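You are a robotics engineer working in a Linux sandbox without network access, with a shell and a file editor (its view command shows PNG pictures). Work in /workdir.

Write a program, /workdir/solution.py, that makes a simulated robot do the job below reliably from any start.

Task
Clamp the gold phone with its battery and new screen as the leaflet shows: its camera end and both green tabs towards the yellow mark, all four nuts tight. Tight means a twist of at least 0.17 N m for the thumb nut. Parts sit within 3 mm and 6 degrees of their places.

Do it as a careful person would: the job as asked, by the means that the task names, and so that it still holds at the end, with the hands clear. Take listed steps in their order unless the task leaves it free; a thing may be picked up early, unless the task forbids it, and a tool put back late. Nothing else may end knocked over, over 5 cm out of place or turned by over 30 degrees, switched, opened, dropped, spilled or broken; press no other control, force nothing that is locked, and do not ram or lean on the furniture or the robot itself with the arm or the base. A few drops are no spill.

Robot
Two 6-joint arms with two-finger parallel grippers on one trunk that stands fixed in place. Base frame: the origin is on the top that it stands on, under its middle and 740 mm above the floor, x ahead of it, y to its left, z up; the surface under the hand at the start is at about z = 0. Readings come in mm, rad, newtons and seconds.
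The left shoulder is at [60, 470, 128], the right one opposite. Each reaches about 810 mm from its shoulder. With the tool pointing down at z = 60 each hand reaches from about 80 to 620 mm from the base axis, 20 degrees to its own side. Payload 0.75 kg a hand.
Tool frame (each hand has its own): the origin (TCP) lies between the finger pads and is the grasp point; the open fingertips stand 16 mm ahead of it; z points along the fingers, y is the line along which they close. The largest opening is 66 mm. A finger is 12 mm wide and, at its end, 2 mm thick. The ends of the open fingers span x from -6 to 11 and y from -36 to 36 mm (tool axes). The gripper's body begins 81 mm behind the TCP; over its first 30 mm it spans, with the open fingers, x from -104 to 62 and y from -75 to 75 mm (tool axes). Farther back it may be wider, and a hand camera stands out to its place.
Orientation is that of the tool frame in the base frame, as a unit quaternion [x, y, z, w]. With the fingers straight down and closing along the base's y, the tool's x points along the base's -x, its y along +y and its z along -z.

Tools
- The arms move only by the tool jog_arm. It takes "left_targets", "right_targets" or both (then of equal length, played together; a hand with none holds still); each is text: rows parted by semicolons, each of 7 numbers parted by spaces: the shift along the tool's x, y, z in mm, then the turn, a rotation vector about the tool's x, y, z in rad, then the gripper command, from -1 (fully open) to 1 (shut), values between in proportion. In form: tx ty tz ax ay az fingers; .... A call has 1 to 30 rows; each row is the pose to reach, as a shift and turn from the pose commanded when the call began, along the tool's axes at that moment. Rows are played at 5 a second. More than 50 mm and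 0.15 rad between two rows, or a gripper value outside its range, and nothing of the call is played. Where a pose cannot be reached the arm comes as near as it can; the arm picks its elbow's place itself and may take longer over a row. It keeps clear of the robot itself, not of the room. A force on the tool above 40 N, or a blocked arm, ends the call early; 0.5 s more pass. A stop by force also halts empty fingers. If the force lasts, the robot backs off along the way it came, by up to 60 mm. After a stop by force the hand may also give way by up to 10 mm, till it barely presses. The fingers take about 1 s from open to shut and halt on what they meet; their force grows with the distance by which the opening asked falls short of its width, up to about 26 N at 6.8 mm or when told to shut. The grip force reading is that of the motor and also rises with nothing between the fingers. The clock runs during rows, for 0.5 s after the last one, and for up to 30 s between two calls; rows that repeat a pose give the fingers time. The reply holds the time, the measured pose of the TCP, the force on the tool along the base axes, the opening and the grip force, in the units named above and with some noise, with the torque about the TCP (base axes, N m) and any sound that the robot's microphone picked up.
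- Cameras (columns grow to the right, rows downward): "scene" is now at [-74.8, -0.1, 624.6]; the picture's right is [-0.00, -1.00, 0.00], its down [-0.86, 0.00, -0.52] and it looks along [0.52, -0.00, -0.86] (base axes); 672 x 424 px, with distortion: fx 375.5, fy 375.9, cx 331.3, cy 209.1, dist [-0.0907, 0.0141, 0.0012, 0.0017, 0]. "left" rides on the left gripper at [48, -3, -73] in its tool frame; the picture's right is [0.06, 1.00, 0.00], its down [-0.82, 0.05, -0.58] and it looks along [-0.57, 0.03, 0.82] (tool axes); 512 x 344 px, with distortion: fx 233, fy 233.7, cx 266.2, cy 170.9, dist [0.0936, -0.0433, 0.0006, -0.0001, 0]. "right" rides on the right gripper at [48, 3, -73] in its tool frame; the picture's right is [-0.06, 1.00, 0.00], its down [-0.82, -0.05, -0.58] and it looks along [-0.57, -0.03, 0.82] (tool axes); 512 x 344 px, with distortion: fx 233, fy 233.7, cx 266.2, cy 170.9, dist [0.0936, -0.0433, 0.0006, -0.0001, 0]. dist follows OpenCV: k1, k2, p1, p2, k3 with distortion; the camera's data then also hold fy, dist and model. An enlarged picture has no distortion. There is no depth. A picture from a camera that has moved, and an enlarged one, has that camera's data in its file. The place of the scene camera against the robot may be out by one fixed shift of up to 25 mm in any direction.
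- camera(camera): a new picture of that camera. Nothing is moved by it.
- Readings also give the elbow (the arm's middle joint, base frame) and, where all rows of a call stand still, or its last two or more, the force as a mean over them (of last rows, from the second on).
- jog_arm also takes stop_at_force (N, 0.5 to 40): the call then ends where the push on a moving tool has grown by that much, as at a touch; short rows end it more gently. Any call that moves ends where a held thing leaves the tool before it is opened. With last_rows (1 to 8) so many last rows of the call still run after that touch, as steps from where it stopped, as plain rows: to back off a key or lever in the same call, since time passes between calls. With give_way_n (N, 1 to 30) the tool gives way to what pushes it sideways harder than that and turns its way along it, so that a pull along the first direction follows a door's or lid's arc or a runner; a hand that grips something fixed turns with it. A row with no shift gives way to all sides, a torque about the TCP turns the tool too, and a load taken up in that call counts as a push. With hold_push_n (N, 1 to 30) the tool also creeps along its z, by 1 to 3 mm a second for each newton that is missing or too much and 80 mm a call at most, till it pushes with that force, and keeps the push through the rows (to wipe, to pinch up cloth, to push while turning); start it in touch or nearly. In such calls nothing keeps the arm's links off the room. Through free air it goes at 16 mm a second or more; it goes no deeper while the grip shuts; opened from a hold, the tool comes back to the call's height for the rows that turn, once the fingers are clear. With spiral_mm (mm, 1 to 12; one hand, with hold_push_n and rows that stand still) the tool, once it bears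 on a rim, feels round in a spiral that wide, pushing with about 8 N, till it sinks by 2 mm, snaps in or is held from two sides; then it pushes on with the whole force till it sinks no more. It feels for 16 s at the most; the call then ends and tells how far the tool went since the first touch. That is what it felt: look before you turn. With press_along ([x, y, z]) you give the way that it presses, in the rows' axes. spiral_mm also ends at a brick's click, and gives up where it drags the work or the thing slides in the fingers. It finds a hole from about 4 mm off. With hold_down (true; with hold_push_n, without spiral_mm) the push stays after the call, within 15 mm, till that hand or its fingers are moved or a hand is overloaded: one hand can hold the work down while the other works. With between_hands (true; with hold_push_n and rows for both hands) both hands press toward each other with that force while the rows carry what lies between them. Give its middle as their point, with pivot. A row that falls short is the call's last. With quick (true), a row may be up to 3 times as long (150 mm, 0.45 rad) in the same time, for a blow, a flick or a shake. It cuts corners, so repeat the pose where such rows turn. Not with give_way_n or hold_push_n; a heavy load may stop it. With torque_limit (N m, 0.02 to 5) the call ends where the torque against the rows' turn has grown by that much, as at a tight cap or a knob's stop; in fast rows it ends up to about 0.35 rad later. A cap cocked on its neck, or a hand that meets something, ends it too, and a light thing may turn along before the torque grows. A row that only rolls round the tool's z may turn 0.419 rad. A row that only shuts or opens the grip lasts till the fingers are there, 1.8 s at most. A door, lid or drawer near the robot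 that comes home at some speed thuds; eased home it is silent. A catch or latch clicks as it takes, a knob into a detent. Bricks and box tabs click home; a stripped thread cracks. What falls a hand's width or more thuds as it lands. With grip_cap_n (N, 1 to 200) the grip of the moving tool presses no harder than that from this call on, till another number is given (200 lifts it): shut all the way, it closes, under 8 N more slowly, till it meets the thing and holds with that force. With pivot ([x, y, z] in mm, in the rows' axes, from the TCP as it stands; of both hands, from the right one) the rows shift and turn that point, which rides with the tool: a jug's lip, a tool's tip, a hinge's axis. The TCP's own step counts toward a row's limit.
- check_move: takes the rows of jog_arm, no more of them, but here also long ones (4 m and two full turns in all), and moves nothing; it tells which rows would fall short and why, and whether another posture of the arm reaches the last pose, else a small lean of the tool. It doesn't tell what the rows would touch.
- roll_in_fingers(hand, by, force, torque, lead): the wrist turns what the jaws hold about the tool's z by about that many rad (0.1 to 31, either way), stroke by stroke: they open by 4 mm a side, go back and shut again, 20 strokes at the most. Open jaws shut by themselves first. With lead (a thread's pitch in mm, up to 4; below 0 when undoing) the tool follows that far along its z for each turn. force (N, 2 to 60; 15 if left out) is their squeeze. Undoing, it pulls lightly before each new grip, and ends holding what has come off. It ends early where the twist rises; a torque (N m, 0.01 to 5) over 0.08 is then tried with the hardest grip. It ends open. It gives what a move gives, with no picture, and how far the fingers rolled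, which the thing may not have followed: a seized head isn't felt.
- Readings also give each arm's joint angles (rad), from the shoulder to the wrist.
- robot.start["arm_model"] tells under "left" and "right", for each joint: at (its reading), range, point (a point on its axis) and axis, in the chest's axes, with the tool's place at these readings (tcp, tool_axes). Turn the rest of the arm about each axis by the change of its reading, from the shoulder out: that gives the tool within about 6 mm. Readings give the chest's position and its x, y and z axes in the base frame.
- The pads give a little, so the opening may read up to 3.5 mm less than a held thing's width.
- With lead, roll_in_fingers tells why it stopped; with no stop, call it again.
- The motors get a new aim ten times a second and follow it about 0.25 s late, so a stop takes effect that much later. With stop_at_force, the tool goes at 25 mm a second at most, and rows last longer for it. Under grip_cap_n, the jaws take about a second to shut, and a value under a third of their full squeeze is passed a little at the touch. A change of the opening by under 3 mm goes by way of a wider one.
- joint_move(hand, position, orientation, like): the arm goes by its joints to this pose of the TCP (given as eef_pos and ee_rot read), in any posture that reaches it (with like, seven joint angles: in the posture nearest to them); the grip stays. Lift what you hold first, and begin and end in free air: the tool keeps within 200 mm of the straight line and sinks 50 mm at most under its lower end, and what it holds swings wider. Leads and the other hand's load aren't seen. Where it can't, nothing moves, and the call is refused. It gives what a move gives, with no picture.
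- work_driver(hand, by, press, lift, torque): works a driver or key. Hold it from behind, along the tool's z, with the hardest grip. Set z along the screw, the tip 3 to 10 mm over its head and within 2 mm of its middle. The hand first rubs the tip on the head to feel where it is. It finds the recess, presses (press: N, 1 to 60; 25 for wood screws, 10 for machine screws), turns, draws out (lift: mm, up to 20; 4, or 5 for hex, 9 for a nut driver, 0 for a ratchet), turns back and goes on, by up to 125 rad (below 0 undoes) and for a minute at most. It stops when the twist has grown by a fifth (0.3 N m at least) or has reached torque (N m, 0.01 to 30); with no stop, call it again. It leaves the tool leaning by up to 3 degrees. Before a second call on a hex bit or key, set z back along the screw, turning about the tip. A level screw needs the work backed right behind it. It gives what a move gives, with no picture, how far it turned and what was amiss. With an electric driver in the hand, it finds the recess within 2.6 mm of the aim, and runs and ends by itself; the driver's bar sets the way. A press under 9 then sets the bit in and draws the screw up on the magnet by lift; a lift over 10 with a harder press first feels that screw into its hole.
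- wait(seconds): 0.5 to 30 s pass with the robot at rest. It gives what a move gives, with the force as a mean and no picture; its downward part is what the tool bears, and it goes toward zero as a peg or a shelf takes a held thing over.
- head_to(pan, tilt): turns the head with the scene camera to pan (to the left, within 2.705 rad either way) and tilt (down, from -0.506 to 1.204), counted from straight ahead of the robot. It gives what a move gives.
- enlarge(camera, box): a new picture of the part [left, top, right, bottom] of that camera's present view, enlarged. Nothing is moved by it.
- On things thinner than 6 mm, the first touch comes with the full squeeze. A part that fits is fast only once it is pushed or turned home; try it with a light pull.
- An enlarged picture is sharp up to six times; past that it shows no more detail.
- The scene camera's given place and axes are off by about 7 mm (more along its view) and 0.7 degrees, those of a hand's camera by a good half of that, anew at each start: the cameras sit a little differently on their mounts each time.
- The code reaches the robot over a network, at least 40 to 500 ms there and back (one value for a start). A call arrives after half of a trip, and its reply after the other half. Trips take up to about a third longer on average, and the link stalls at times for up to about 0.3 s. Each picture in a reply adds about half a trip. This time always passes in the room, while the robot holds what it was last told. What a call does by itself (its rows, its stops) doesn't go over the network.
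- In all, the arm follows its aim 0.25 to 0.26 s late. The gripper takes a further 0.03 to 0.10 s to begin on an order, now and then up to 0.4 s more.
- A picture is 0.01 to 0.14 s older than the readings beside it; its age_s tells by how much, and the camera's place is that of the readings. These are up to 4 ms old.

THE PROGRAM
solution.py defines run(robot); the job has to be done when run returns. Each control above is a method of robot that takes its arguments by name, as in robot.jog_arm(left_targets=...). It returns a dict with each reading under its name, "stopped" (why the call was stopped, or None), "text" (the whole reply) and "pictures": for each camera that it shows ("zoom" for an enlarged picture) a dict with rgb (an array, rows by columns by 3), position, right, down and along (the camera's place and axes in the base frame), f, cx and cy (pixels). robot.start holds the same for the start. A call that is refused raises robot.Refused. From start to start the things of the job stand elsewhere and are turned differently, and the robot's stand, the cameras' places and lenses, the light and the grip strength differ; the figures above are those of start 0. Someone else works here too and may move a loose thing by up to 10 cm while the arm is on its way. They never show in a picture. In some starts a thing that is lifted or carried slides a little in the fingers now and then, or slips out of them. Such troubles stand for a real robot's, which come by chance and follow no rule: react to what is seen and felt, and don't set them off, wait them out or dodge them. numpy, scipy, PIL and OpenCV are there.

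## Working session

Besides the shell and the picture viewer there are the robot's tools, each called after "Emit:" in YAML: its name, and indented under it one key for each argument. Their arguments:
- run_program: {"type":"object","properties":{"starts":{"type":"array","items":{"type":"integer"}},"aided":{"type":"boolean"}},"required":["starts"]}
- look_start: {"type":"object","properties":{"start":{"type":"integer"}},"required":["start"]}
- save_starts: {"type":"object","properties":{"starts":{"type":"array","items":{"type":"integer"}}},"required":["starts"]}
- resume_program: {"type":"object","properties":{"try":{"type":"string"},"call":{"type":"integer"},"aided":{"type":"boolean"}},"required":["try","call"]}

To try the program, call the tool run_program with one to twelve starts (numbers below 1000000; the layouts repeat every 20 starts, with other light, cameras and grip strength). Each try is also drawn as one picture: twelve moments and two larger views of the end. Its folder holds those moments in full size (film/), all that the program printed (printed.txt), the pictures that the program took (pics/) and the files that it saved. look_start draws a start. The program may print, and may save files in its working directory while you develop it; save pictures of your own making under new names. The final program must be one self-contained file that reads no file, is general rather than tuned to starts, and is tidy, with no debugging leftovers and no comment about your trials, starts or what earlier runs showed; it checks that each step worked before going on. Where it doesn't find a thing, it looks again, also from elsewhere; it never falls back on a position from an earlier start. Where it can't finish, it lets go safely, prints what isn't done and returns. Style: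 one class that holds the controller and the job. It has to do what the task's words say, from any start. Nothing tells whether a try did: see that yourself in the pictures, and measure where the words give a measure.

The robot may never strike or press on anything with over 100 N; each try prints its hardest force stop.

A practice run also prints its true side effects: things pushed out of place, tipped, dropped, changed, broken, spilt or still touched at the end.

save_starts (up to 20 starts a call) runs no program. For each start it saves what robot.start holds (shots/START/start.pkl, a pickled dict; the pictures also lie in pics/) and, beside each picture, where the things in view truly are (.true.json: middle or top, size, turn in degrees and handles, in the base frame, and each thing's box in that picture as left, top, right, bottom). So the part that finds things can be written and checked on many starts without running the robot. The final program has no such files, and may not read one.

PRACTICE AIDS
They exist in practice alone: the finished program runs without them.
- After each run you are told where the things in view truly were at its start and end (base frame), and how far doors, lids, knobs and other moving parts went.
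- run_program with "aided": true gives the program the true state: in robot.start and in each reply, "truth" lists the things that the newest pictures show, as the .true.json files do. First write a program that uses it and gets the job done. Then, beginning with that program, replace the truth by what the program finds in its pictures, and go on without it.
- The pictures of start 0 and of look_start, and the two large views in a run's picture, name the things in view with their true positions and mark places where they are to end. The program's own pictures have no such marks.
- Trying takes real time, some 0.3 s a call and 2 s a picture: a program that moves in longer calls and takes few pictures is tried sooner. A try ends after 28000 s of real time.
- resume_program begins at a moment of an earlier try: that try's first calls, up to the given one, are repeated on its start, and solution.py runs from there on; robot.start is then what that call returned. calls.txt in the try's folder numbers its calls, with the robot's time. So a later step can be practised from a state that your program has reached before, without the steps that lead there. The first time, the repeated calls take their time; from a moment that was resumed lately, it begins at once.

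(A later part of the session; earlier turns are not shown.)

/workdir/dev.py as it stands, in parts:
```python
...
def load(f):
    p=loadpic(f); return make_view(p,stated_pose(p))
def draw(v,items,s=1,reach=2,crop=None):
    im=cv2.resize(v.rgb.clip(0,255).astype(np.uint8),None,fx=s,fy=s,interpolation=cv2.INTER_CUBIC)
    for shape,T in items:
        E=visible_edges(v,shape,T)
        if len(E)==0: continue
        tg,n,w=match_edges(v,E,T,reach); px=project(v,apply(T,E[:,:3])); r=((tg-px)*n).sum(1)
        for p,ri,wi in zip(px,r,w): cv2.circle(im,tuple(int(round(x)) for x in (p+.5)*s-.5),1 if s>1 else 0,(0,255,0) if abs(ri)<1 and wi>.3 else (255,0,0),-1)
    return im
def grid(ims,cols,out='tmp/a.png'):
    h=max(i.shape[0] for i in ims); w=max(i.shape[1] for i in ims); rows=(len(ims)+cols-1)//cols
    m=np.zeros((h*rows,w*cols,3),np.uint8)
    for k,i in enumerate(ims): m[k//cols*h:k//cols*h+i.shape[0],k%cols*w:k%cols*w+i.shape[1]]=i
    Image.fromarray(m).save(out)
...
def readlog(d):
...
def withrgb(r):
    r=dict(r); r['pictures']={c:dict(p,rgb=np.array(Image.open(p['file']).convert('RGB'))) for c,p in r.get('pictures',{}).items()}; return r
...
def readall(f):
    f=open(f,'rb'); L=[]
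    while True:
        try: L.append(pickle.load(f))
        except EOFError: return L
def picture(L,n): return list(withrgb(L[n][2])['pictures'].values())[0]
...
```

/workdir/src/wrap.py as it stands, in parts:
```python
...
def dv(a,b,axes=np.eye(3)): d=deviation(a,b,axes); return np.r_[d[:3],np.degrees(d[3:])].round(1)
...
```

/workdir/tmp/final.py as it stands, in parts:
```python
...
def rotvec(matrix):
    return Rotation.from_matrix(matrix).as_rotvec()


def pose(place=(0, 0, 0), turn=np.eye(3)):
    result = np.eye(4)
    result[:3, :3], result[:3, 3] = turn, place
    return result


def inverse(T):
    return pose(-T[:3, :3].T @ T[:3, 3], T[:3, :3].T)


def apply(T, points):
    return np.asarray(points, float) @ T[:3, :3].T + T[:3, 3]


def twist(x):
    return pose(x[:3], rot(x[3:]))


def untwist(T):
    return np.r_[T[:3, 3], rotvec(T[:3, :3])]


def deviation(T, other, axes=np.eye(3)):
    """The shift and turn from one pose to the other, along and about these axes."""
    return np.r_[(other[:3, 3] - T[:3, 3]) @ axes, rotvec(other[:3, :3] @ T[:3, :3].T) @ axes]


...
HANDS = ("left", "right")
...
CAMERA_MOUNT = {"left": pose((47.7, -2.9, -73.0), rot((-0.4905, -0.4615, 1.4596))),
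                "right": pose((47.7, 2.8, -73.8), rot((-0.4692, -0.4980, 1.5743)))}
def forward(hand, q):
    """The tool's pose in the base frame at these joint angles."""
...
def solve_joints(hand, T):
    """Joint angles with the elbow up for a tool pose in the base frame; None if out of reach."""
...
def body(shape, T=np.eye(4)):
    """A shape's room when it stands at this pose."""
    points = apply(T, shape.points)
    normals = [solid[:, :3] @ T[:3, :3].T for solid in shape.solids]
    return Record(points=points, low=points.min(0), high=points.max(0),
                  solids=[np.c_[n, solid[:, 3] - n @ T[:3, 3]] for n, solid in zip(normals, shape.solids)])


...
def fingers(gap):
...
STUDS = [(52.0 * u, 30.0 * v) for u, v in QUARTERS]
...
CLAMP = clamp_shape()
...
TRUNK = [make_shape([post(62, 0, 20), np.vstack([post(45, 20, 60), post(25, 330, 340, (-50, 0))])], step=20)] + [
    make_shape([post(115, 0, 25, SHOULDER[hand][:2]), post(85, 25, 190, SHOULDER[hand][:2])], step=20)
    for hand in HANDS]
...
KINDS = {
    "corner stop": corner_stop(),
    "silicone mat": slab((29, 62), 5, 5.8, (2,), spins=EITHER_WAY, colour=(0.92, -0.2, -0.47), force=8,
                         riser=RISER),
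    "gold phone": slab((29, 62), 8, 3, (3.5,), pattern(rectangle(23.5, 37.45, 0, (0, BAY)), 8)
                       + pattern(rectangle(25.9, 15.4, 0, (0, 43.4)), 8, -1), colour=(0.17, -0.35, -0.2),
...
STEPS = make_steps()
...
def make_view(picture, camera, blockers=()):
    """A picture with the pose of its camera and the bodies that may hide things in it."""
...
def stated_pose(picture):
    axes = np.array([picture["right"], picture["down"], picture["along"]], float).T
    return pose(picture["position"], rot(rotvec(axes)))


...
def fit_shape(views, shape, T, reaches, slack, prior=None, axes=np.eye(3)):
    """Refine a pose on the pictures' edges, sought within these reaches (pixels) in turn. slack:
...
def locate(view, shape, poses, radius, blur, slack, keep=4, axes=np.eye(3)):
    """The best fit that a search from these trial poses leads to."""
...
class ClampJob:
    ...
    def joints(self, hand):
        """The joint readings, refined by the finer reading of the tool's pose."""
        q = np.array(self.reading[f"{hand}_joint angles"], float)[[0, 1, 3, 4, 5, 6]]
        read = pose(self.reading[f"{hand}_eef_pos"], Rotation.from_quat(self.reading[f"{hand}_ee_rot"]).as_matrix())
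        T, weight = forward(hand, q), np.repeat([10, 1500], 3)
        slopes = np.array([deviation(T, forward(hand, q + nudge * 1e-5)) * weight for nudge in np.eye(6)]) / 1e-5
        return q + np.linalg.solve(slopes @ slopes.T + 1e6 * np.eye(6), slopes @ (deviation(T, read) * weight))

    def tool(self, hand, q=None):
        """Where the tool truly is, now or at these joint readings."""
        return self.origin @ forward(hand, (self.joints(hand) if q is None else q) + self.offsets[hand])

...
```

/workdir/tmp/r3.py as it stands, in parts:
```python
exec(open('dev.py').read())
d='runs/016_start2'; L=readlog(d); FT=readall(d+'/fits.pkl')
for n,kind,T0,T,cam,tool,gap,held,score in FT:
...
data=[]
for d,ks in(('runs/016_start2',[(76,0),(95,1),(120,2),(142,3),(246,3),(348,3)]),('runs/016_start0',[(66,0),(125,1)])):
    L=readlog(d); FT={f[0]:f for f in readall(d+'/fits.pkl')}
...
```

View /workdir/tmp/a.png

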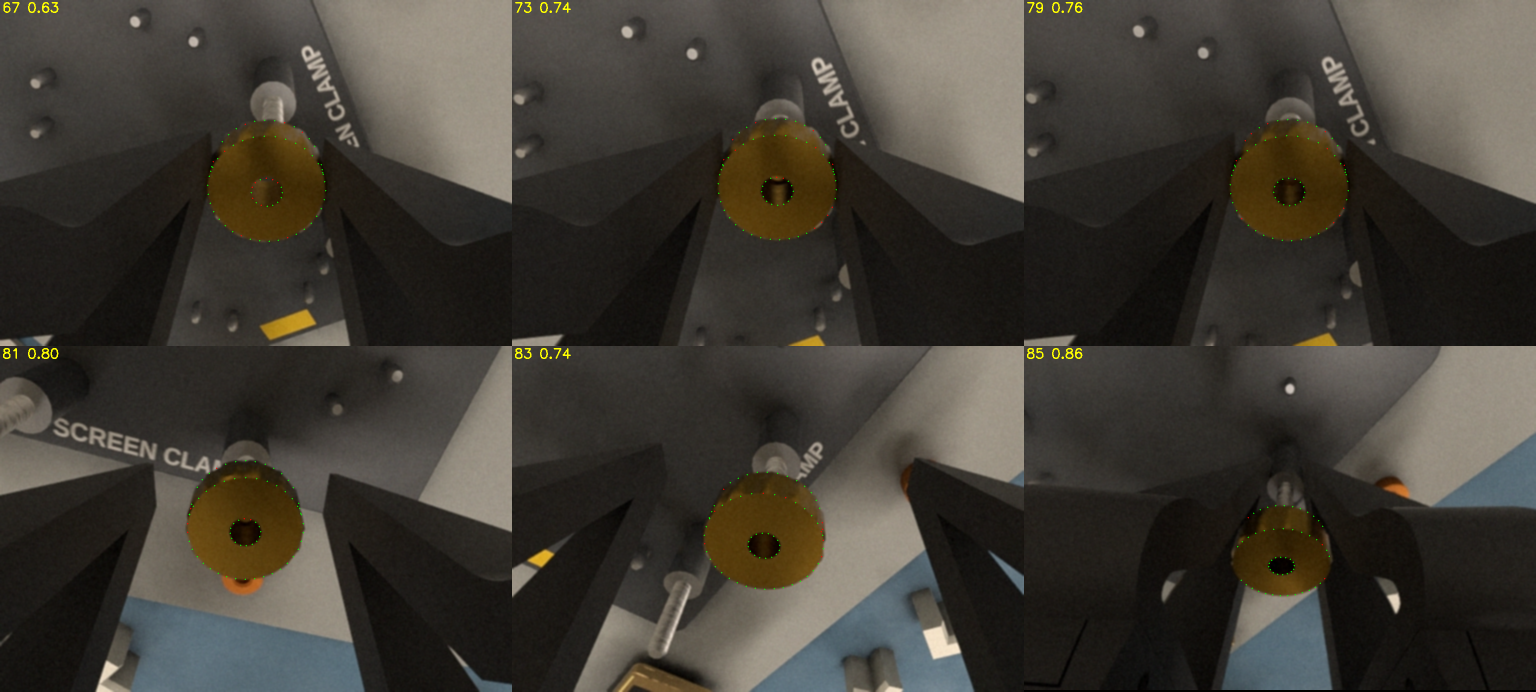

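```bash
cd /workdir && nproc && free -g | head -2; python3 - <<'E'
import json,glob,collections
c=collections.Counter()
for f in glob.glob('shots/*/pics/*scene.true.json'):
    d=json.load(open(f)); d=d if isinstance(d,list) else d.get('things',d)
    for t in d: c[t['name'] if isinstance(t,dict) else t]+=1
print(c)
E
ls tmp | tr '\n' ' '; ls runs | tr '\n' ' '
cat > tmp/x.py <<'E'
exec(open('/workdir/dev.py').read())
d='runs/018_start7'
L=readlog(d); S=readall(d+'/states.pkl'); print([s[0] for s in S])
F={f[0]:f for f in readall(d+'/fits.pkl')}
ims=[]
for n in (71,95,190,304):
    f=F[n-1]; v=make_view(picture(L,n),f[4],[body(fingers(round(f[6])),f[5]),body(KINDS[f[1]],f[3])])
    fit=fit_shape([v],CLAMP,np.eye(4),(5,3,2,1.5),(1.5,1.5,.7,.003,.003,.01))
    free=locate(v,CLAMP,[np.eye(4)],12,1.5,(10,10,10,.1,.1,.1))
    print(n,round(fit.score,2),round(fit.count),untwist(fit.pose)*[1,1,1,57,57,57],round(free.score,2),untwist(free.pose)*[1,1,1,57,57,57],apply(free.pose,[(*s,82.7) for s in STUDS])[1]-(52,-30,82.7))
    ims.append(cv2.resize(draw(v,[(CLAMP,fit.pose)],2),None,fx=.75,fy=.75,interpolation=cv2.INTER_AREA))
grid(ims,2)
E
python3 tmp/x.py
```

```text
2
               total        used        free      shared  buff/cache   available
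Mem:               3           0           3           0           0           3
Counter({'buffer ring': 79, 'corner stop': 78, 'cross bar': 40, 'silicone mat': 20, 'blue battery': 20, 'gold phone body': 20, 'new screen': 20, 'foam pad': 20, 'pressure plate': 20, 'thumb nut': 3})
a.png b.png c1.py c2.py c3.py c4.py c5.py c6.py cal.py cal2.py cal3.py cal4.py cal5.py cal6.py fake.py final.py g.py geo.pkl geo.py h.py h1.py j1.py j2.py j3.py j4.py j5.py j6.py k.py left.png m.py m0.png m12.png m18.png m2.py m6.png o1.txt o2.txt obs.pkl p1.py p2.py p3.py p4.py p5.py parts.py pnp.pkl pnp.py r1.py r2.py r3.py right.png s0.png s1.py s2.py s3.py s4.py s5.png s5.py s6.py sight.pkl state2.pkl t.py t1.py x.py x5.pkl 002_start1 003_start5 004_start5 005_start5 006_start5 007_start0 007_start1 007_start2 007_start3 008_start3 009_start0 009_start1 009_start2 009_start3 009_start4 009_start5 009_start6 009_start7 009_start8 009_start9 010_start10 011_start10 012_start10 013_start10 014_start10 015_start0 016_start0 016_start2 017_start2 018_start0 018_start5 018_start7 [58, 80, 82, 114, 139, 155, 179, 236, 272, 293, 313, 332]
71 0.33 66 [ 0.86  0.23  0.06 -0.01  0.01 -0.08] 0.87 [0.54 1.39 4.43 0.45 0.   0.22] [0.67 0.94 4.19]
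95 0.57 79 [ 0.93  1.74  0.67  0.06 -0.   -0.15] 0.83 [0.61 0.72 2.12 0.1  0.38 0.08] [1.2  0.64 1.72]
190 0.51 149 [0.16 0.6  0.06 0.05 0.01 0.  ] 0.56 [0.16 0.57 0.03 0.18 0.11 0.05] [ 0.34  0.35 -0.16]
304 0.59 168 [ 0.71  0.47  0.35  0.04 -0.01  0.08] 0.65 [ 0.68  0.43  0.46  0.21 -0.    0.13] [0.75 0.24 0.35]
```

View /workdir/tmp/a.png

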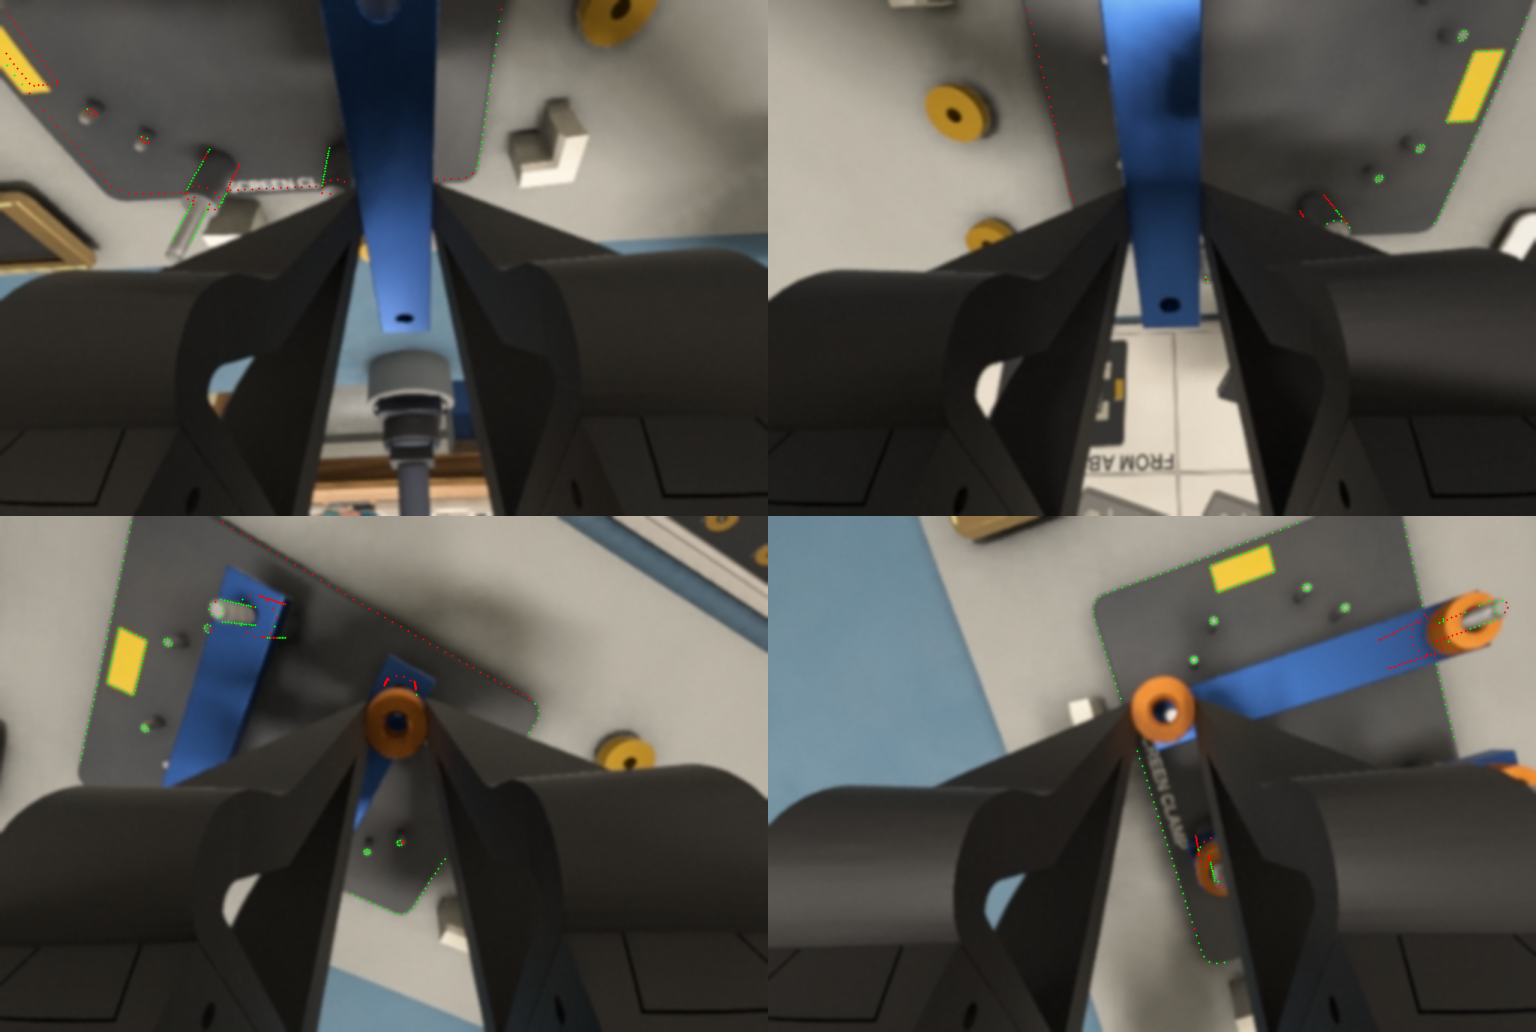

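```bash
cd /workdir && cat >> dev.py <<'E'
def restore(j,d):
    d=dict(d); d['parts']=[Record(**dict(p,shape=KINDS[p['kind']],step=None if p['step'] is None else STEPS[p['step']])) for p in d['parts']]
    d['hold']=d['hold'] and Record(**dict(d['hold'],part=d['parts'][d['hold']['part']])); d['scene']=Record(**d['scene'])
    d['furniture']=d['furniture']+[body(s,d['origin']) for s in TRUNK]; vars(j).update(d)
def job(d,n=None,L=None):
    L=L or readlog(d); S=readall(d+'/states.pkl'); s=[s for s in S if n is None or s[0]<=n][-1]
    j=ClampJob(Record(start=withrgb(L[0][2]))); restore(j,s[1]); j.reading=[r for _,_,r in L[:(n or s[0])+1] if 'left_eef_pos' in r][-1]; return j
def deg(x): return (np.array(x)*[1,1,1,57.3,57.3,57.3]).round(2)
E
cat > tmp/x.py <<'E'
exec(open('/workdir/dev.py').read())
import re
for d in ('runs/018_start7','runs/018_start0'):
    L=readlog(d); F={f[0]:f for f in readall(d+'/fits.pkl')}
    j=job(d,None,L); print(d)
    for s in j.sightings:
        cam=j.tool(s.hand,s.q)@j.mount[s.hand] if s.on_clamp else j.mount[s.hand]
        r=deviation(np.eye(4),s.seen@inverse(cam),s.axes); print(s.hand,s.q,deg(r),round(np.linalg.norm(s.weight@r),1))
    for n in [int(m) for m in re.findall(r'\[(\d+) [^\]]*\] +(?:clamp|SETBACK in sight_clamp)',open(d+'/dev.txt').read())]:
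        k=job(d,n,L); f=F[n-1]; hand=list(L[n][2]['pictures'])[0]
        v=make_view(picture(L,n),f[4],[body(fingers(round(f[6])),f[5]),body(KINDS[f[1]],f[3])]+[body(p.shape,p.pose) for p in k.parts if p.step])
        free=locate(v,CLAMP,[np.eye(4)],12,1.5,(10,10,10,.1,.1,.1))
        print(n,hand,f[1][:8],k.joints(hand),round(free.score,2),round(free.count),deg(untwist(free.pose)),np.sqrt(np.diag(np.linalg.inv(free.information)))[:3])
E
python3 tmp/x.py
```

```text
runs/018_start7
left [ 0.89  0.28  1.46  0.03  1.23 -0.16] [-0.   -0.07  0.1  -0.07 -0.08  0.04] 0.6
left [ 1.13  0.12  1.8  -0.5   0.72 -2.28] [ 0.07 -0.17 -0.45 -0.09  0.02  0.04] 1.2
left [ 0.59  0.08  2.06  0.89  0.63 -2.03] [ 0.07  0.05  0.04 -0.15  0.01  0.04] 0.9
left [ 1.06  0.76  0.64 -0.26  1.82 -1.11] [ 0.02  0.12  0.34  0.08 -0.06 -0.01] 1.0
left [0.56 0.3  1.63 0.77 1.13 0.89] [ 0.   -0.11 -0.13 -0.06 -0.07 -0.09] 0.9
left [ 1.09  0.85  0.47 -0.18  1.86  2.07] [-0.06  0.18  0.12  0.04  0.01 -0.03] 0.8
left [0.88 0.4  1.26 0.16 1.24 2.4 ] [ 0.09 -0.04 -0.32  0.18 -0.05  0.03] 1.2
left [0.88 0.4  1.26 0.16 1.24 2.4 ] [-0.07 -0.08  0.03  0.   -0.03 -0.16] 0.8
right [ 1.05  0.6   0.96 -0.    1.42  0.01] [ 0.18 -0.09  0.32 -0.08 -0.33 -0.01] 1.9
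right [ 0.77  0.71  0.86  0.44  1.38 -2.34] [ 0.17  0.04  0.01 -0.04  0.02 -0.04] 0.8
right [ 1.21  0.4   1.39 -0.48  0.9  -2.21] [ 0.04 -0.04 -0.43  0.01 -0.17  0.04] 1.2
right [ 1.31  0.7   0.88 -0.59  1.4  -1.75] [ 0.2  -0.07 -0.4  -0.09 -0.4  -0.06] 1.7
right [ 0.79  0.27  1.78  0.76  0.59 -1.68] [-0.06 -0.23  0.41  0.01  0.11  0.07] 1.3
right [0.76 0.72 0.84 0.59 1.43 1.8 ] [-0.06  0.09 -0.21  0.08  0.03 -0.07] 0.7
right [0.85 0.41 1.37 0.49 0.92 2.24] [-0.06  0.29 -0.35  0.18  0.05  0.04] 1.1
right [0.85 0.41 1.37 0.49 0.92 2.24] [ 0.02 -0.01  0.09 -0.04  0.03 -0.06] 0.4
71 right cross ba [ 0.93  1.01  0.31  0.23  1.96 -2.11] 0.87 160 [0.54 1.39 4.43 0.45 0.   0.23] [0.39 0.25 0.46]
95 right cross ba [ 0.98  1.    0.31 -0.    1.82  1.  ] 0.83 117 [0.61 0.72 2.12 0.1  0.38 0.08] [0.43 0.23 0.4 ]
128 left cross ba [ 1.    0.39  1.42 -0.25  1.15  1.06] 0.94 153 [ 0.28  0.25 -0.02 -0.08  0.08 -0.08] [0.27 0.17 0.28]
168 left buffer r [ 1.07  0.6   1.06 -0.02  1.44  0.01] 0.86 120 [-0.35  0.01 -0.39  0.11  0.22 -0.02] [0.29 0.26 0.46]
190 right buffer r [ 0.98  0.8   0.74 -0.12  1.36 -2.65] 0.73 148 [0.15 0.57 0.03 0.19 0.06 0.02] [0.31 0.25 0.4 ]
246 left buffer r [ 0.87  0.64  1.01  0.1   1.22 -0.47] 0.86 89 [-0.19 -0.07 -0.28 -0.2   0.18  0.14] [0.39 0.41 0.65]
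282 left buffer r [ 0.83  0.66  0.95 -0.01  1.48 -0.23] 0.83 94 [ 0.63 -0.16 -0.11 -0.15 -0.13 -0.01] [0.24 0.26 0.48]
304 right buffer r [1.1  0.55 1.25 0.14 0.83 2.89] 0.9 165 [0.69 0.42 0.47 0.24 0.08 0.17] [0.2  0.19 0.43]
323 right buffer r [1.1  0.56 1.23 0.14 0.84 2.89] 0.9 172 [-0.28 -0.48 -0.1   0.09  0.29  0.17] [0.19 0.17 0.38]
runs/018_start0
left [ 0.89  0.29  1.44  0.03  1.24 -0.18] [ 0.07  0.02 -0.03 -0.04 -0.21  0.04] 1.0
left [ 1.13  0.15  1.78 -0.55  0.76 -2.28] [ 0.03  0.19 -0.25  0.08 -0.24 -0.05] 1.4
left [ 1.06  0.49  1.11 -0.3   1.41 -2.08] [ 0.24  0.01 -0.15  0.12 -0.32 -0.02] 1.6
left [ 0.59  0.11  2.01  0.83  0.71 -2.  ] [ 0.18  0.05  0.46 -0.1   0.19 -0.02] 1.9
left [ 1.06  0.83  0.5  -0.32  1.93 -1.12] [ 0.13  0.11 -0.05  0.13 -0.35 -0.05] 1.6
left [0.85 0.7  0.75 0.18 1.74 1.38] [ 0.15 -0.08  0.01  0.2  -0.32  0.07] 1.9
left [0.71 0.2  1.69 0.51 0.94 1.97] [-0.13  0.03 -0.01  0.12 -0.07  0.02] 0.9
left [0.71 0.2  1.69 0.51 0.94 1.97] [-0.03 -0.08  0.05  0.02 -0.02 -0.11] 0.6
right [ 1.05  0.56  1.02 -0.01  1.39  0.03] [ 0.16 -0.04  0.16  0.   -0.18  0.04] 1.0
right [ 0.76  0.71  0.85  0.48  1.41 -2.37] [ 0.02 -0.11 -0.05  0.04 -0.03  0.04] 0.6
right [ 1.19  0.41  1.38 -0.42  0.92 -2.26] [ 0.08  0.01  0.02  0.09 -0.06 -0.05] 0.7
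right [ 1.28  0.7   0.89 -0.54  1.42 -1.8 ] [-0.15 -0.   -0.2  -0.07 -0.05 -0.07] 1.0
right [ 0.75  0.27  1.79  0.82  0.62 -1.74] [-0.15 -0.01 -0.17  0.01  0.1  -0.01] 0.8
right [ 0.89  0.91  0.38  0.22  1.8  -1.16] [0.15 0.05 0.11 0.12 0.05 0.03] 1.0
right [0.82 0.42 1.36 0.54 0.95 2.2 ] [-0.02  0.38 -0.32  0.25  0.12  0.07] 1.2
right [0.82 0.42 1.36 0.54 0.95 2.2 ] [-0.05 -0.    0.18  0.04 -0.01  0.04] 0.4
68 right corner s [ 1.    0.7   1.04  0.05  1.41 -0.57] 0.75 176 [-0.3  -0.29 -0.38  0.01  0.16  0.18] [0.18 0.19 0.21]
88 right corner s [ 0.91  0.87  0.74  0.05  1.55 -0.66] 0.68 134 [-0.   -2.81  0.53  0.37 -0.58 -0.1 ] [0.19 0.19 0.25]
115 left corner s [ 0.83  0.53  1.34 -0.09  1.28  2.4 ] 0.8 142 [-0.35  0.3  -0.22 -0.04  0.3   0.04] [0.2  0.21 0.34]
150 left corner s [ 0.92  0.42  1.52 -0.08  1.2  -0.66] 0.81 141 [-0.56  0.06 -0.12  0.05  0.17 -0.04] [0.23 0.24 0.59]
169 left silicone [ 0.96  0.66  1.08 -0.07  1.41 -0.63] 0.8 156 [ 0.3  -0.13 -0.01 -0.17  0.31  0.08] [0.15 0.2  0.25]
190 left gold pho [ 0.96  0.66  1.08 -0.08  1.41 -0.62] 0.85 167 [ 0.35 -0.14  0.09 -0.08  0.27 -0.01] [0.14 0.19 0.25]
215 left new scre [ 0.96  0.66  1.07 -0.08  1.41 -0.63] 0.79 164 [ 0.39 -0.69 -0.07 -0.19  0.19  0.04] [0.14 0.2  0.24]
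241 left foam pad [ 0.96  0.66  1.08 -0.08  1.41 -0.61] 0.79 157 [ 0.06 -0.04 -0.16 -0.08  0.29  0.03] [0.14 0.2  0.25]
262 left pressure [ 0.97  0.65  1.07 -0.07  1.44 -2.19] 0.96 91 [-0.16 -0.55 -0.23 -0.2   0.29 -0.09] [0.25 0.39 0.23]
```

```bash
cd /workdir && cat > tmp/x.py <<'E'
exec(open('/workdir/dev.py').read())
for d,ns in (('runs/018_start7',(70,71,94,95,128,190)),('runs/018_start0',(68,88,115))):
    L=readlog(d)
    def rp(r,h): return pose(r[f"{h}_eef_pos"], Rotation.from_quat(r[f"{h}_ee_rot"]).as_matrix())
    M={h:inverse(rp(L[0][2],h))@stated_pose(L[0][2]['pictures'][h]) for h in HANDS}
    for n in ns:
        h=L[n][1]['camera']; r=[r for _,_,r in L[:n+1] if 'left_eef_pos' in r][-1]; p=list(L[n][2]['pictures'].values())[0]
        print(n,L[n][0],list(L[n][2].keys())[:6],p.get('age_s'),deg(deviation(rp(r,h)@M[h],stated_pose(p))))
L=readlog('runs/018_start7'); print(L[69][2]['text'][-900:]); print(L[71][2]['text'])
E
python3 tmp/x.py
```

```text
70 enlarge ['stopped', 'text', '1.48 times; it has an f, cx and cy of its own', 'truth', 'pictures'] 0.039 [ 0.28 -1.01 -2.3  -0.32  0.03 -0.12]
71 camera ['stopped', 'text', 'taken', 'truth', 'pictures'] 0.049 [ 0.18 -1.11 -4.   -0.41  0.12 -0.17]
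94 enlarge ['stopped', 'text', '1.47 times; it has an f, cx and cy of its own', 'truth', 'pictures'] 0.046 [ 0.01  0.28 -0.43  0.12 -0.02  0.02]
95 camera ['stopped', 'text', 'taken', 'truth', 'pictures'] 0.046 [ 0.21  0.28 -1.63  0.06  0.02  0.02]
128 camera ['stopped', 'text', 'taken', 'truth', 'pictures'] 0.042 [-0.45 -0.09 -0.17 -0.02 -0.   -0.06]
190 camera ['stopped', 'text', 'taken', 'truth', 'pictures'] 0.028 [ 0.56 -0.77  0.12 -0.17 -0.09 -0.03]
68 camera ['stopped', 'text', 'taken', 'truth', 'pictures'] 0.047 [-0.54 -0.21  0.34  0.12 -0.14 -0.16]
88 camera ['stopped', 'text', 'taken', 'truth', 'pictures'] 0.047 [-0.45 -0.29  0.23  0.2  -0.06 -0.14]
115 camera ['stopped', 'text', 'taken', 'truth', 'pictures'] 0.022 [ 0.24 -0.22  0.34  0.06 -0.05 -0.01]
time_s: 136.9
left_eef_pos: [329.6, 469.7, 253.6]
left_ee_rot: [0.0, 1.0, 0.0, -0.008]
left_wrist_force: [0.2, -0.6, -0.3]
left_torque: [0.0, 0.01, 0.01]
left_finger_gap: 66.1
left_gripper_force: 0.1
left_joint angles: [0.0, -0.283, 0.0, 1.785, 0.0, 1.656, -0.002]
left_elbow: [33.9, 469.8, 433.1]
right_eef_pos: [353.7, -5.2, 115.8]
right_ee_rot: [0.992, -0.017, -0.128, -0.002]
right_wrist_force: [2.3, 4.6, -0.5]
right_torque: [-0.03, 0.08, 0.02]
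right_finger_gap: 19.2
right_gripper_force: 19.1
right_joint angles: [0.932, 1.014, 0.0, 0.311, 0.225, 1.957, -2.107]
right_elbow: [231.1, -240.0, 236.1]
right joints allow a turn about the tool's z of: [5.061, -0.873]
chest position: [-0.0, 0.1, 127.9]
chest axes: [[1.0, 0.0, 0.0], [0.0, 1.0, 0.0], [0.0, 0.0, 1.0]]
head pan, tilt: [0.0, 0.949]
taken
```

```bash
cd /workdir && cat > tmp/x.py <<'E'
exec(open('/workdir/dev.py').read())
def rp(r,h): return pose(r[f"{h}_eef_pos"], Rotation.from_quat(r[f"{h}_ee_rot"]).as_matrix())
for d in ('runs/018_start7','runs/018_start0'):
    L=readlog(d); M={h:inverse(rp(L[0][2],h))@stated_pose(L[0][2]['pictures'][h]) for h in HANDS}
    print(M['left'][:3,3],rotvec(M['left'][:3,:3]),M['right'][:3,3])
    T=[float(l.split()[1]) for l in open(d+'/calls.txt') if l[0].isdigit()]
    out=[]
    for n,(name,a,r) in enumerate(L):
        if name in('camera','enlarge') and a['camera']!='scene':
            h=a['camera']; m=max(i for i in range(n) if 'left_eef_pos' in L[i][2]); p=list(r['pictures'].values())[0]
            now=stated_pose(p)@inverse(M[h]); dv=deviation(rp(L[m][2],h),now)
            out.append(f"{n}/{n-m} q2={L[m][2][h+'_joint angles'][3]:.1f} {dv[:3].round(1)}")
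    for i in range(0,min(len(out),60),4): print(' | '.join(out[i:i+4]))
E
python3 tmp/x.py; sed -n 66,72p runs/018_start7/calls.txt; python3 -c "
import pickle
exec(open('/workdir/dev.py').read())
L=readlog('runs/018_start7'); print(L[69][1]['right_targets'].replace(';','\n')[-420:]); print(L[71][2]['pictures'])"
```

```text
[ 47.06  -2.8  -72.88] [-0.49 -0.46  1.46] [ 47.57   2.3  -73.79]
28/1 q2=1.5 [-0.1  0.6  0.2] | 30/1 q2=1.8 [ 0.5 -0.2  0.4] | 32/1 q2=2.1 [ 0.7  1.  -0.4] | 34/1 q2=0.6 [0.7 0.7 1. ]
37/1 q2=1.6 [0.1 0.1 0.5] | 39/1 q2=0.5 [-0.  -0.6  0.5] | 41/1 q2=1.3 [ 0.5 -0.6  0.3] | 45/1 q2=1.0 [-0.3 -0.1  0.2]
47/1 q2=0.9 [ 0.2 -0.6 -0.3] | 49/1 q2=1.4 [ 1.2 -0.7  0.1] | 51/1 q2=0.9 [ 0.9 -1.   0.4] | 53/1 q2=1.8 [-0.5 -0.3  0. ]
56/1 q2=0.8 [0.5 0.3 0.4] | 58/1 q2=1.4 [0.6 0.3 0.3] | 61/1 q2=2.0 [-0.3  0.   0.1] | 70/1 q2=0.3 [ 0.3 -1.2 -2.3]
71/2 q2=0.3 [ 0.1 -1.3 -3.9] | 73/1 q2=2.0 [-0.6  0.2 -0.2] | 82/1 q2=1.2 [-0.2 -0.6 -0.1] | 84/1 q2=0.8 [-0.5 -0.7  0.1]
94/1 q2=0.3 [ 0.   0.5 -0.4] | 95/2 q2=0.3 [ 0.2  0.4 -1.7] | 101/1 q2=0.4 [0.  0.1 0.2] | 108/1 q2=0.3 [ 0.2  0.4 -0.5]
114/1 q2=0.4 [0.2 0.  0. ] | 119/1 q2=0.8 [0.6 0.9 0.1] | 127/1 q2=1.4 [-0.4 -0.2 -0.2] | 128/2 q2=1.4 [-0.4 -0.2 -0.2]
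133/1 q2=1.5 [-0.6 -0.1  0.2] | 139/1 q2=1.4 [-0.4  0.1  0.1] | 141/1 q2=2.1 [-0.4  0.5  0.3] | 148/1 q2=2.1 [-0.2  0.  -0. ]
158/1 q2=0.8 [1.  0.2 0.5] | 167/1 q2=1.1 [0.  0.9 0.7] | 168/2 q2=1.1 [-0.   0.8  1.1] | 174/1 q2=1.0 [-0.1  0.4  0.1]
179/1 q2=0.9 [-0.1  0.6  0.5] | 182/1 q2=2.1 [-0.2 -0.  -0.2] | 189/1 q2=0.7 [ 0.8 -1.   0.1] | 190/2 q2=0.7 [ 0.7 -1.   0.1]
194/1 q2=1.1 [ 0.9 -0.7  0.2] | 201/1 q2=1.1 [ 1.  -0.4  0.3] | 207/1 q2=1.1 [ 1.  -1.1  0.1] | 214/1 q2=1.0 [ 1.  -0.8  0.2]
221/1 q2=1.0 [ 0.5 -0.7  0.2] | 227/1 q2=1.0 [ 1.1 -0.5 -0.6] | 232/1 q2=1.0 [ 0.9 -0.6  0. ] | 238/1 q2=1.0 [-0.4  0.6 -0. ]
245/1 q2=1.0 [0.1 0.8 0.1] | 246/2 q2=1.0 [0.3 0.9 0.2] | 252/1 q2=1.0 [0.3 0.8 0.1] | 259/1 q2=1.1 [ 0.1  1.  -0.1]
267/1 q2=1.0 [ 0.2  1.1 -0. ] | 272/1 q2=1.0 [-0.1  0.8 -0.1] | 274/1 q2=2.1 [-0.2  0.3  0.3] | 281/1 q2=1.0 [-0.1  1.   0.2]
282/2 q2=1.0 [-0.2  1.1  0.1] | 288/1 q2=0.8 [0.1 0.3 0.2] | 293/1 q2=0.7 [0.2 0.7 0.3] | 297/1 q2=1.4 [ 1.4 -0.3  0.4]
[ 47.32  -2.87 -73.09] [-0.49 -0.46  1.46] [ 47.77   2.3  -73.6 ]
28/1 q2=1.4 [-0.3  0.7 -0.5] | 30/1 q2=1.8 [0.9 0.2 0.2] | 32/1 q2=1.1 [1.1 0.3 0.3] | 34/1 q2=2.0 [ 0.4  0.4 -0.7]
36/1 q2=0.5 [0.6 0.9 0.3] | 38/1 q2=0.8 [ 0.2 -0.   0. ] | 40/1 q2=1.7 [ 0.4 -0.1  0.2] | 44/1 q2=1.0 [ 0.1 -0.1  0.2]
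46/1 q2=0.9 [-0.4 -0.5  0.3] | 48/1 q2=1.4 [ 0.2 -0.2  0.1] | 50/1 q2=0.9 [ 0.3 -0.6  0.1] | 52/1 q2=1.8 [-0.3 -0.1  0. ]
54/1 q2=0.4 [-0.1 -0.7  0.2] | 57/1 q2=1.4 [0.3 0.2 0.2] | 60/1 q2=1.6 [-0.6 -0.6  0.3] | 67/1 q2=1.0 [-0.3 -0.2  0.3]
68/2 q2=1.0 [-0.2 -0.1  0.4] | 74/1 q2=1.1 [-0.3 -0.   0.3] | 78/1 q2=1.0 [-1.  -0.6  0.1] | 80/1 q2=1.9 [-0.   0.3  0.1]
87/1 q2=0.7 [-0.2  0.1  0.3] | 88/2 q2=0.7 [-0.2 -0.   0.4] | 94/1 q2=0.8 [-0.5  0.1 -0.1] | 99/1 q2=0.8 [-0.1 -0.2  0.3]
103/1 q2=0.7 [-0.3 -0.2  0.1] | 107/1 q2=1.8 [-0.4  0.1 -0.3] | 114/1 q2=1.3 [ 0.3 -0.1  0.4] | 115/2 q2=1.3 [ 0.3 -0.2  0.4]
120/1 q2=1.4 [ 0.3 -0.1 -0. ] | 124/1 q2=1.3 [ 0.4 -0.3  0.1] | 128/1 q2=1.9 [ 0.4 -0.2  0.1] | 134/1 q2=1.6 [-0.3 -0.6  0.3]
142/1 q2=1.2 [-0.3  0.4 -0. ] | 149/1 q2=1.5 [ 0.6  0.4 -0.2] | 150/2 q2=1.5 [ 0.5  0.3 -0.1] | 155/1 q2=1.5 [ 0.3  0.7 -0.4]
159/1 q2=1.5 [ 0.1  0.7 -0.2] | 161/1 q2=2.4 [0.3 0.7 0.1] | 168/1 q2=1.1 [ 0.3  0.7 -0.1] | 169/2 q2=1.1 [ 0.3  0.6 -0. ]
175/1 q2=1.1 [-0.6  1.8 -0. ] | 181/1 q2=1.1 [ 0.2  0.6 -0. ] | 183/1 q2=2.1 [ 0.4  0.5 -0.1] | 189/1 q2=1.1 [ 0.1  0.7 -0.2]
190/2 q2=1.1 [ 0.1  0.7 -0.2] | 196/1 q2=1.1 [-0.1  0.6 -0.3] | 202/1 q2=1.1 [ 0.2  0.8 -0.2] | 208/1 q2=1.5 [0.2 0.6 0. ]
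214/1 q2=1.1 [ 0.3  1.  -0.2] | 215/2 q2=1.1 [ 0.3  1.  -0.1] | 220/1 q2=1.1 [-0.   0.6 -0.2] | 227/1 q2=1.1 [0.4 0.7 0.1]
231/1 q2=1.0 [ 0.3  0.9 -0.5] | 233/1 q2=2.1 [0.1 0.7 0.1] | 240/1 q2=1.1 [0.2 0.6 0.1] | 241/2 q2=1.1 [0.3 0.6 0.2]
247/1 q2=1.1 [-0.2  0.7  0. ] | 251/1 q2=1.0 [0.4 0.5 0. ] | 253/1 q2=1.2 [0.4 0.5 0. ] | 261/1 q2=1.1 [0.9 0.5 0.2]
66 128.1 s jog_arm
67 129.6 s jog_arm
68 131.2 s jog_arm
69 136.9 s jog_arm
70 136.9 s enlarge
71 137.1 s camera
72 142.9 s jog_arm
 -46.515263 -16.750483 -0.483440 0.061483 -1.830345 1.000000
-144.103828 -49.748519 -13.885830 -0.519109 0.036933 -1.931043 1.000000
-143.606550 -50.677795 -13.070332 -0.529315 0.029334 -1.959757 1.000000
-144.459109 -50.813905 -12.792437 -0.527822 0.032927 -1.946130 1.000000
-144.459109 -50.813905 -12.792437 -0.527822 0.032927 -1.946130 1.000000
-145.895882 -48.031584 -18.438053 -0.518531 0.030747 -1.960346 1.000000
{'right': {'position': array([418.5, -10.8, 171.1]), 'right': array([-0.09, -1.  ,  0.02]), 'down': array([-0.64,  0.08,  0.76]), 'along': array([-0.76,  0.06, -0.64]), 'f': 233.0, 'cx': 266.2, 'cy': 170.9, 'fy': 233.7, 'dist': array([ 0.09, -0.04,  0.  , -0.  ,  0.  ]), 'model': 'radial', 'age_s': 0.049, 'file': 'runs/018_start7/pics/087_right.png'}}
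```

```bash
cd /workdir && cat > tmp/x.py <<'E'
exec(open('/workdir/dev.py').read())
np.set_printoptions(precision=4)
def rp(r,h): return pose(r[f"{h}_eef_pos"], Rotation.from_quat(r[f"{h}_ee_rot"]).as_matrix())
for d in ('runs/018_start7','runs/018_start0','runs/018_start5','runs/016_start2','runs/016_start0'):
    L=readlog(d); X={h:[] for h in HANDS}; Y={h:[] for h in HANDS}
    j=ClampJob(Record(start=L[0][2]))
    for n,(name,a,r) in enumerate(L):
        if 'left_eef_pos' in r: j.reading=r
        if name in('camera','enlarge') and a['camera']!='scene':
            h=a['camera']; p=list(r['pictures'].values())[0]
            X[h].append(deviation(CAMERA_MOUNT[h],inverse(rp(j.reading,h))@stated_pose(p)))
            Y[h].append(deviation(CAMERA_MOUNT[h],inverse(forward(h,j.joints(h)))@stated_pose(p)))
    for h in HANDS:
        print(d[5:],h,len(X[h]),np.median(X[h],0),np.median(abs(X[h]-np.median(X[h],0)),0)*1.48,'\n      via joints',np.median(Y[h],0),np.median(abs(Y[h]-np.median(Y[h],0)),0)*1.48,'start',deviation(CAMERA_MOUNT[h],inverse(rp(L[0][2],h))@stated_pose(L[0][2]['pictures'][h]))[:3])
print(repr(p['position']),[repr(float(x)) for x in p['right']])
E
python3 tmp/x.py
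```

```text
018_start7 left 31 [ 0.0341  0.3331 -0.1121  0.0006  0.0003  0.0003] [0.2957 0.2499 0.1857 0.0011 0.0006 0.0007] 
      via joints [ 0.0455  0.3109 -0.0907  0.0006  0.      0.    ] [0.2607 0.2328 0.1361 0.0006 0.0005 0.0006] start [-0.6402  0.1     0.1197]
018_start7 right 37 [ 0.103   0.3087 -0.0634 -0.0003  0.0001  0.    ] [0.3474 0.4069 0.1503 0.0014 0.0009 0.0012] 
      via joints [ 0.1482  0.2557 -0.0638 -0.0002 -0.0002  0.0004] [0.3048 0.425  0.1408 0.0008 0.0006 0.0009] start [-0.1342 -0.5039  0.0086]
018_start0 left 44 [ 0.1638  0.256  -0.0517  0.0008  0.0015  0.0005] [0.2198 0.3727 0.1938 0.0013 0.0019 0.0008] 
      via joints [ 0.1655  0.2899 -0.0467  0.0008  0.0013  0.0003] [0.1812 0.3095 0.1664 0.0011 0.0018 0.0006] start [-0.3791  0.0339 -0.0913]
018_start0 right 20 [ 0.2671  0.0858  0.0814  0.0003 -0.0018  0.0009] [0.178  0.2836 0.1224 0.0018 0.0011 0.0007] 
      via joints [ 0.2042  0.0643  0.0412 -0.0003 -0.0018  0.0009] [0.2513 0.2168 0.1056 0.0012 0.0008 0.0006] start [ 0.0658 -0.4959  0.1969]
018_start5 left 15 [-0.0921 -0.0559 -0.0637 -0.001   0.0001 -0.0004] [0.308  0.4756 0.2059 0.0012 0.002  0.0007] 
      via joints [-0.1368 -0.0603 -0.0498 -0.0005 -0.0001 -0.0007] [0.3205 0.351  0.2026 0.0016 0.0019 0.001 ] start [-0.2803  0.0391  0.0249]
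018_start5 right 7 [ 0.0875  0.1112  0.075  -0.0005 -0.0006  0.0008] [0.1461 0.125  0.2199 0.0022 0.0017 0.0007] 
      via joints [ 0.124   0.1065  0.078  -0.0006 -0.0009  0.0009] [0.1742 0.1335 0.1917 0.0017 0.0012 0.0007] start [-0.2322 -0.5746  0.0305]
016_start2 left 12 [-0.0399  0.3127 -0.1021  0.0002  0.0005  0.0005] [0.2665 0.5566 0.2021 0.0006 0.0004 0.0009] 
      via joints [-0.105   0.3416 -0.0996 -0.0001  0.0004  0.0007] [0.3385 0.3888 0.2792 0.0009 0.0011 0.0008] start [-0.4878 -0.114  -0.0022]
016_start2 right 209 [ 0.2243 -0.0178  0.001   0.     -0.0015  0.0014] [0.2316 0.1889 0.1712 0.0012 0.0011 0.0009] 
      via joints [ 0.2855  0.      0.0177  0.0002 -0.0018  0.0016] [0.1905 0.1492 0.1599 0.0008 0.0008 0.0007] start [ 0.2129 -0.503   0.2205]
016_start0 left 81 [-0.0381  0.1047 -0.0982  0.0003  0.0009  0.0005] [0.1762 0.3613 0.1525 0.0009 0.0025 0.0007] 
      via joints [ 0.0051  0.0981 -0.0859  0.0001  0.0008  0.0003] [0.1652 0.4386 0.1492 0.0009 0.0022 0.0006] start [-0.3791  0.0339 -0.0913]
016_start0 right 29 [ 0.3725  0.05    0.0973 -0.0006 -0.0011  0.0003] [0.2341 0.2692 0.1813 0.0012 0.0014 0.0008] 
      via joints [ 0.4024  0.0492  0.1017 -0.0006 -0.0016  0.0004] [0.2581 0.2552 0.2088 0.001  0.0012 0.0007] start [ 0.0658 -0.4959  0.1969]
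array([270.6, 468.9, 126.7]) ['0.9999', '-0.0106', '-0.0084']
```

```bash
cd /workdir && cat > tmp/x.py <<'E'
exec(open('/workdir/dev.py').read())
np.set_printoptions(precision=2)
def rp(r,h): return pose(r[f"{h}_eef_pos"], Rotation.from_quat(r[f"{h}_ee_rot"]).as_matrix())
for d in ('runs/018_start7','runs/018_start0','runs/016_start2','runs/016_start0'):
    L=readlog(d); X={h:[] for h in HANDS}
    j=ClampJob(Record(start=L[0][2]))
    for n,(name,a,r) in enumerate(L):
        if 'left_eef_pos' in r: j.reading=r; last=n
        if name in('camera','enlarge') and a['camera']!='scene':
            h=a['camera']; p=list(r['pictures'].values())[0]
            X[h].append((j.joints(h),stated_pose(p),n,n-last))
    for h in HANDS:
        W=np.repeat([1,300],3)
        def res(x,mode):
            return np.array([deviation(forward(h,q+x[6:12]*1e-3*(mode==1))@CAMERA_MOUNT[h]@twist(x[:6]/W),twist(x[6:12]/W*(mode==2))@S)*W for q,S,_,_ in X[h]]).ravel()
        for mode in (0,1,2):
            f=least_squares(res,np.zeros(12),args=(mode,),loss='soft_l1',f_scale=.3); r=f.fun.reshape(-1,6)
            print(d[5:],h,mode,f.x[:3],f.x[6:] if mode else '','res',np.median(abs(r),0)*1.48)
        if d.endswith('t7'):
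            D=[]
            for q,S,n,k in X[h]:
                T=S@inverse(CAMERA_MOUNT[h]); D.append((solve_joints(h,T)-q)*1e3)
            print(np.array(D)[:14].round(1))
E
python3 tmp/x.py
```

```text
018_start7 left 0 [ 0.31  0.03 -0.14]  res [0.24 0.24 0.2  0.17 0.16 0.2 ]
018_start7 left 1 [ 0.02  0.02 -0.23] [-0.69  0.3  -0.31  0.   -0.18 -1.61] res [0.07 0.15 0.16 0.19 0.15 0.21]
018_start7 left 2 [ 0.03  0.12 -0.46] [-0.41 -0.2   0.32  0.06  0.04  0.13] res [0.06 0.12 0.16 0.22 0.19 0.18]
[[-1.1 -0.2 -0.1  1.2 -0.2 -1.9]
 [-1.3 -0.1  0.   3.9 -1.8 -1.7]
 [-1.9  0.9 -0.7  0.3  1.1 -1.9]
 [-1.1 -0.3 -1.9  0.4  0.7 -1.4]
 [-1.2  0.7 -1.3 -0.3  1.1 -0.8]
 [-0.4 -0.4 -1.   0.2 -0.3 -1.1]
 [-0.5  0.6 -0.7 -0.3 -0.5 -0.5]
 [-1.  -0.4  0.2  0.6  1.  -1.3]
 [-0.3  0.5 -0.5  0.6 -0.5 -0.5]
 [-0.3  0.5 -0.5  0.6 -0.5 -0.5]
 [-0.  -0.8  0.7 -0.1 -0.6  0.6]
 [-0.4 -0.6  0.5 -0.5 -0.6 -0. ]
 [-1.2 -1.7  1.6 -0.1 -0.1 -1.1]
 [-1.5 -0.3  1.   0.6 -2.2 -1.9]]
018_start7 right 0 [ 0.23 -0.16 -0.11]  res [0.38 0.32 0.17 0.2  0.21 0.21]
018_start7 right 1 [-0.19 -0.31  0.24] [-0.7  -0.76  0.11  0.15  0.41  5.  ] res [0.25 0.12 0.13 0.2  0.22 0.22]
018_start7 right 2 [ 0.09 -0.52  0.61] [-0.21  0.45 -0.73  0.    0.04 -0.02] res [0.13 0.16 0.15 0.2  0.22 0.21]
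[[ -0.3  -2.5   3.9  -1.   -4.    0.2]
 [ -0.2  -0.3   0.4  -0.1  -0.4  -0.3]
 [ -1.8   0.1  -0.4   1.2  -0.4  -3. ]
 [ -1.5  -1.    0.7   0.1  -0.8  -0.9]
 [ -0.1  -0.7  -0.3  -1.1   1.    2.2]
 [ -0.2  -0.4  -0.2   0.1   0.3   0.7]
 [  0.3   0.2  -1.2  -1.3   0.9   2.1]
 [ -0.9  -0.2   0.    0.4   0.    0.6]
 [ -0.6  -9.1  26.   -2.  -13.3  -2. ]
 [ -0.6 -14.1  41.4  -2.1 -21.7  -3. ]
 [ -0.6  -0.2   1.    2.6  -1.7   0.5]
 [ -1.1  -0.3   0.7   0.3  -0.3  -0.5]
 [ -1.2  -2.4   4.1   0.8  -1.8  -0.3]
 [ -0.2  -4.7  10.7  -0.2  -6.6  -0.9]]
018_start0 left 0 [ 0.24 -0.09 -0.14]  res [0.37 0.19 0.19 0.58 0.33 0.24]
018_start0 left 1 [-0.56  0.15 -0.35] [ -0.49   1.56  -1.47  -0.77   1.56 -13.24] res [0.2  0.16 0.19 0.28 0.24 0.18]
018_start0 left 2 [ 0.03 -0.01 -0.1 ] [-0.28 -0.44  0.02 -0.51 -0.14  0.06] res [0.19 0.16 0.3  0.24 0.23 0.21]
018_start0 right 0 [ 0.04 -0.21 -0.08]  res [0.21 0.2  0.09 0.38 0.25 0.25]
018_start0 right 1 [ 0.28 -0.3   0.34] [-0.59 -1.36  0.95  1.19 -0.05 -5.91] res [0.17 0.19 0.1  0.18 0.28 0.27]
018_start0 right 2 [ 0.02 -0.32  0.56] [ 0.06  0.3  -0.86 -0.35 -0.17 -0.08] res [0.14 0.17 0.16 0.17 0.24 0.25]
016_start2 left 0 [ 0.3   0.08 -0.05]  res [0.49 0.18 0.18 0.34 0.18 0.33]
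016_start2 left 1 [ 0.77  0.17 -0.19] [-0.82  1.34 -1.69 -0.38  1.79 15.05] res [0.14 0.16 0.21 0.18 0.13 0.19]
016_start2 left 2 [0.   0.04 0.28] [-0.38 -0.69 -0.31 -0.43 -0.05  0.23] res [0.14 0.13 0.13 0.09 0.17 0.3 ]
016_start2 right 0 [-0.01 -0.23 -0.14]  res [0.15 0.18 0.15 0.25 0.24 0.18]
016_start2 right 1 [ 0.14 -0.4   0.05] [-0.68 -0.81  0.47  1.29 -1.04  0.35] res [0.16 0.18 0.17 0.2  0.23 0.19]
016_start2 right 2 [ 0.06 -0.47  0.45] [-0.05  0.26 -0.57 -0.31  0.03 -0.06] res [0.14 0.16 0.19 0.2  0.22 0.18]
016_start0 left 0 [ 0.08  0.03 -0.09]  res [0.47 0.16 0.15 0.74 0.23 0.17]
016_start0 left 1 [-0.62 -0.1   0.05] [ -0.29   0.69  -1.76  -0.9    2.33 -14.04] res [0.22 0.16 0.21 0.27 0.21 0.19]
016_start0 left 2 [ 0.01 -0.06  0.06] [-0.24 -0.28 -0.08 -0.36 -0.09  0.05] res [0.22 0.12 0.36 0.33 0.19 0.18]
016_start0 right 0 [ 0.05 -0.38 -0.12]  res [0.24 0.24 0.26 0.44 0.25 0.24]
016_start0 right 1 [ 0.37 -0.51  0.3 ] [-0.51 -1.44  1.03  1.01 -0.25 -7.38] res [0.2  0.24 0.25 0.39 0.28 0.22]
016_start0 right 2 [ 0.08 -0.53  0.53] [ 0.05  0.37 -0.84 -0.4  -0.11 -0.16] res [0.19 0.18 0.21 0.34 0.24 0.23]
```

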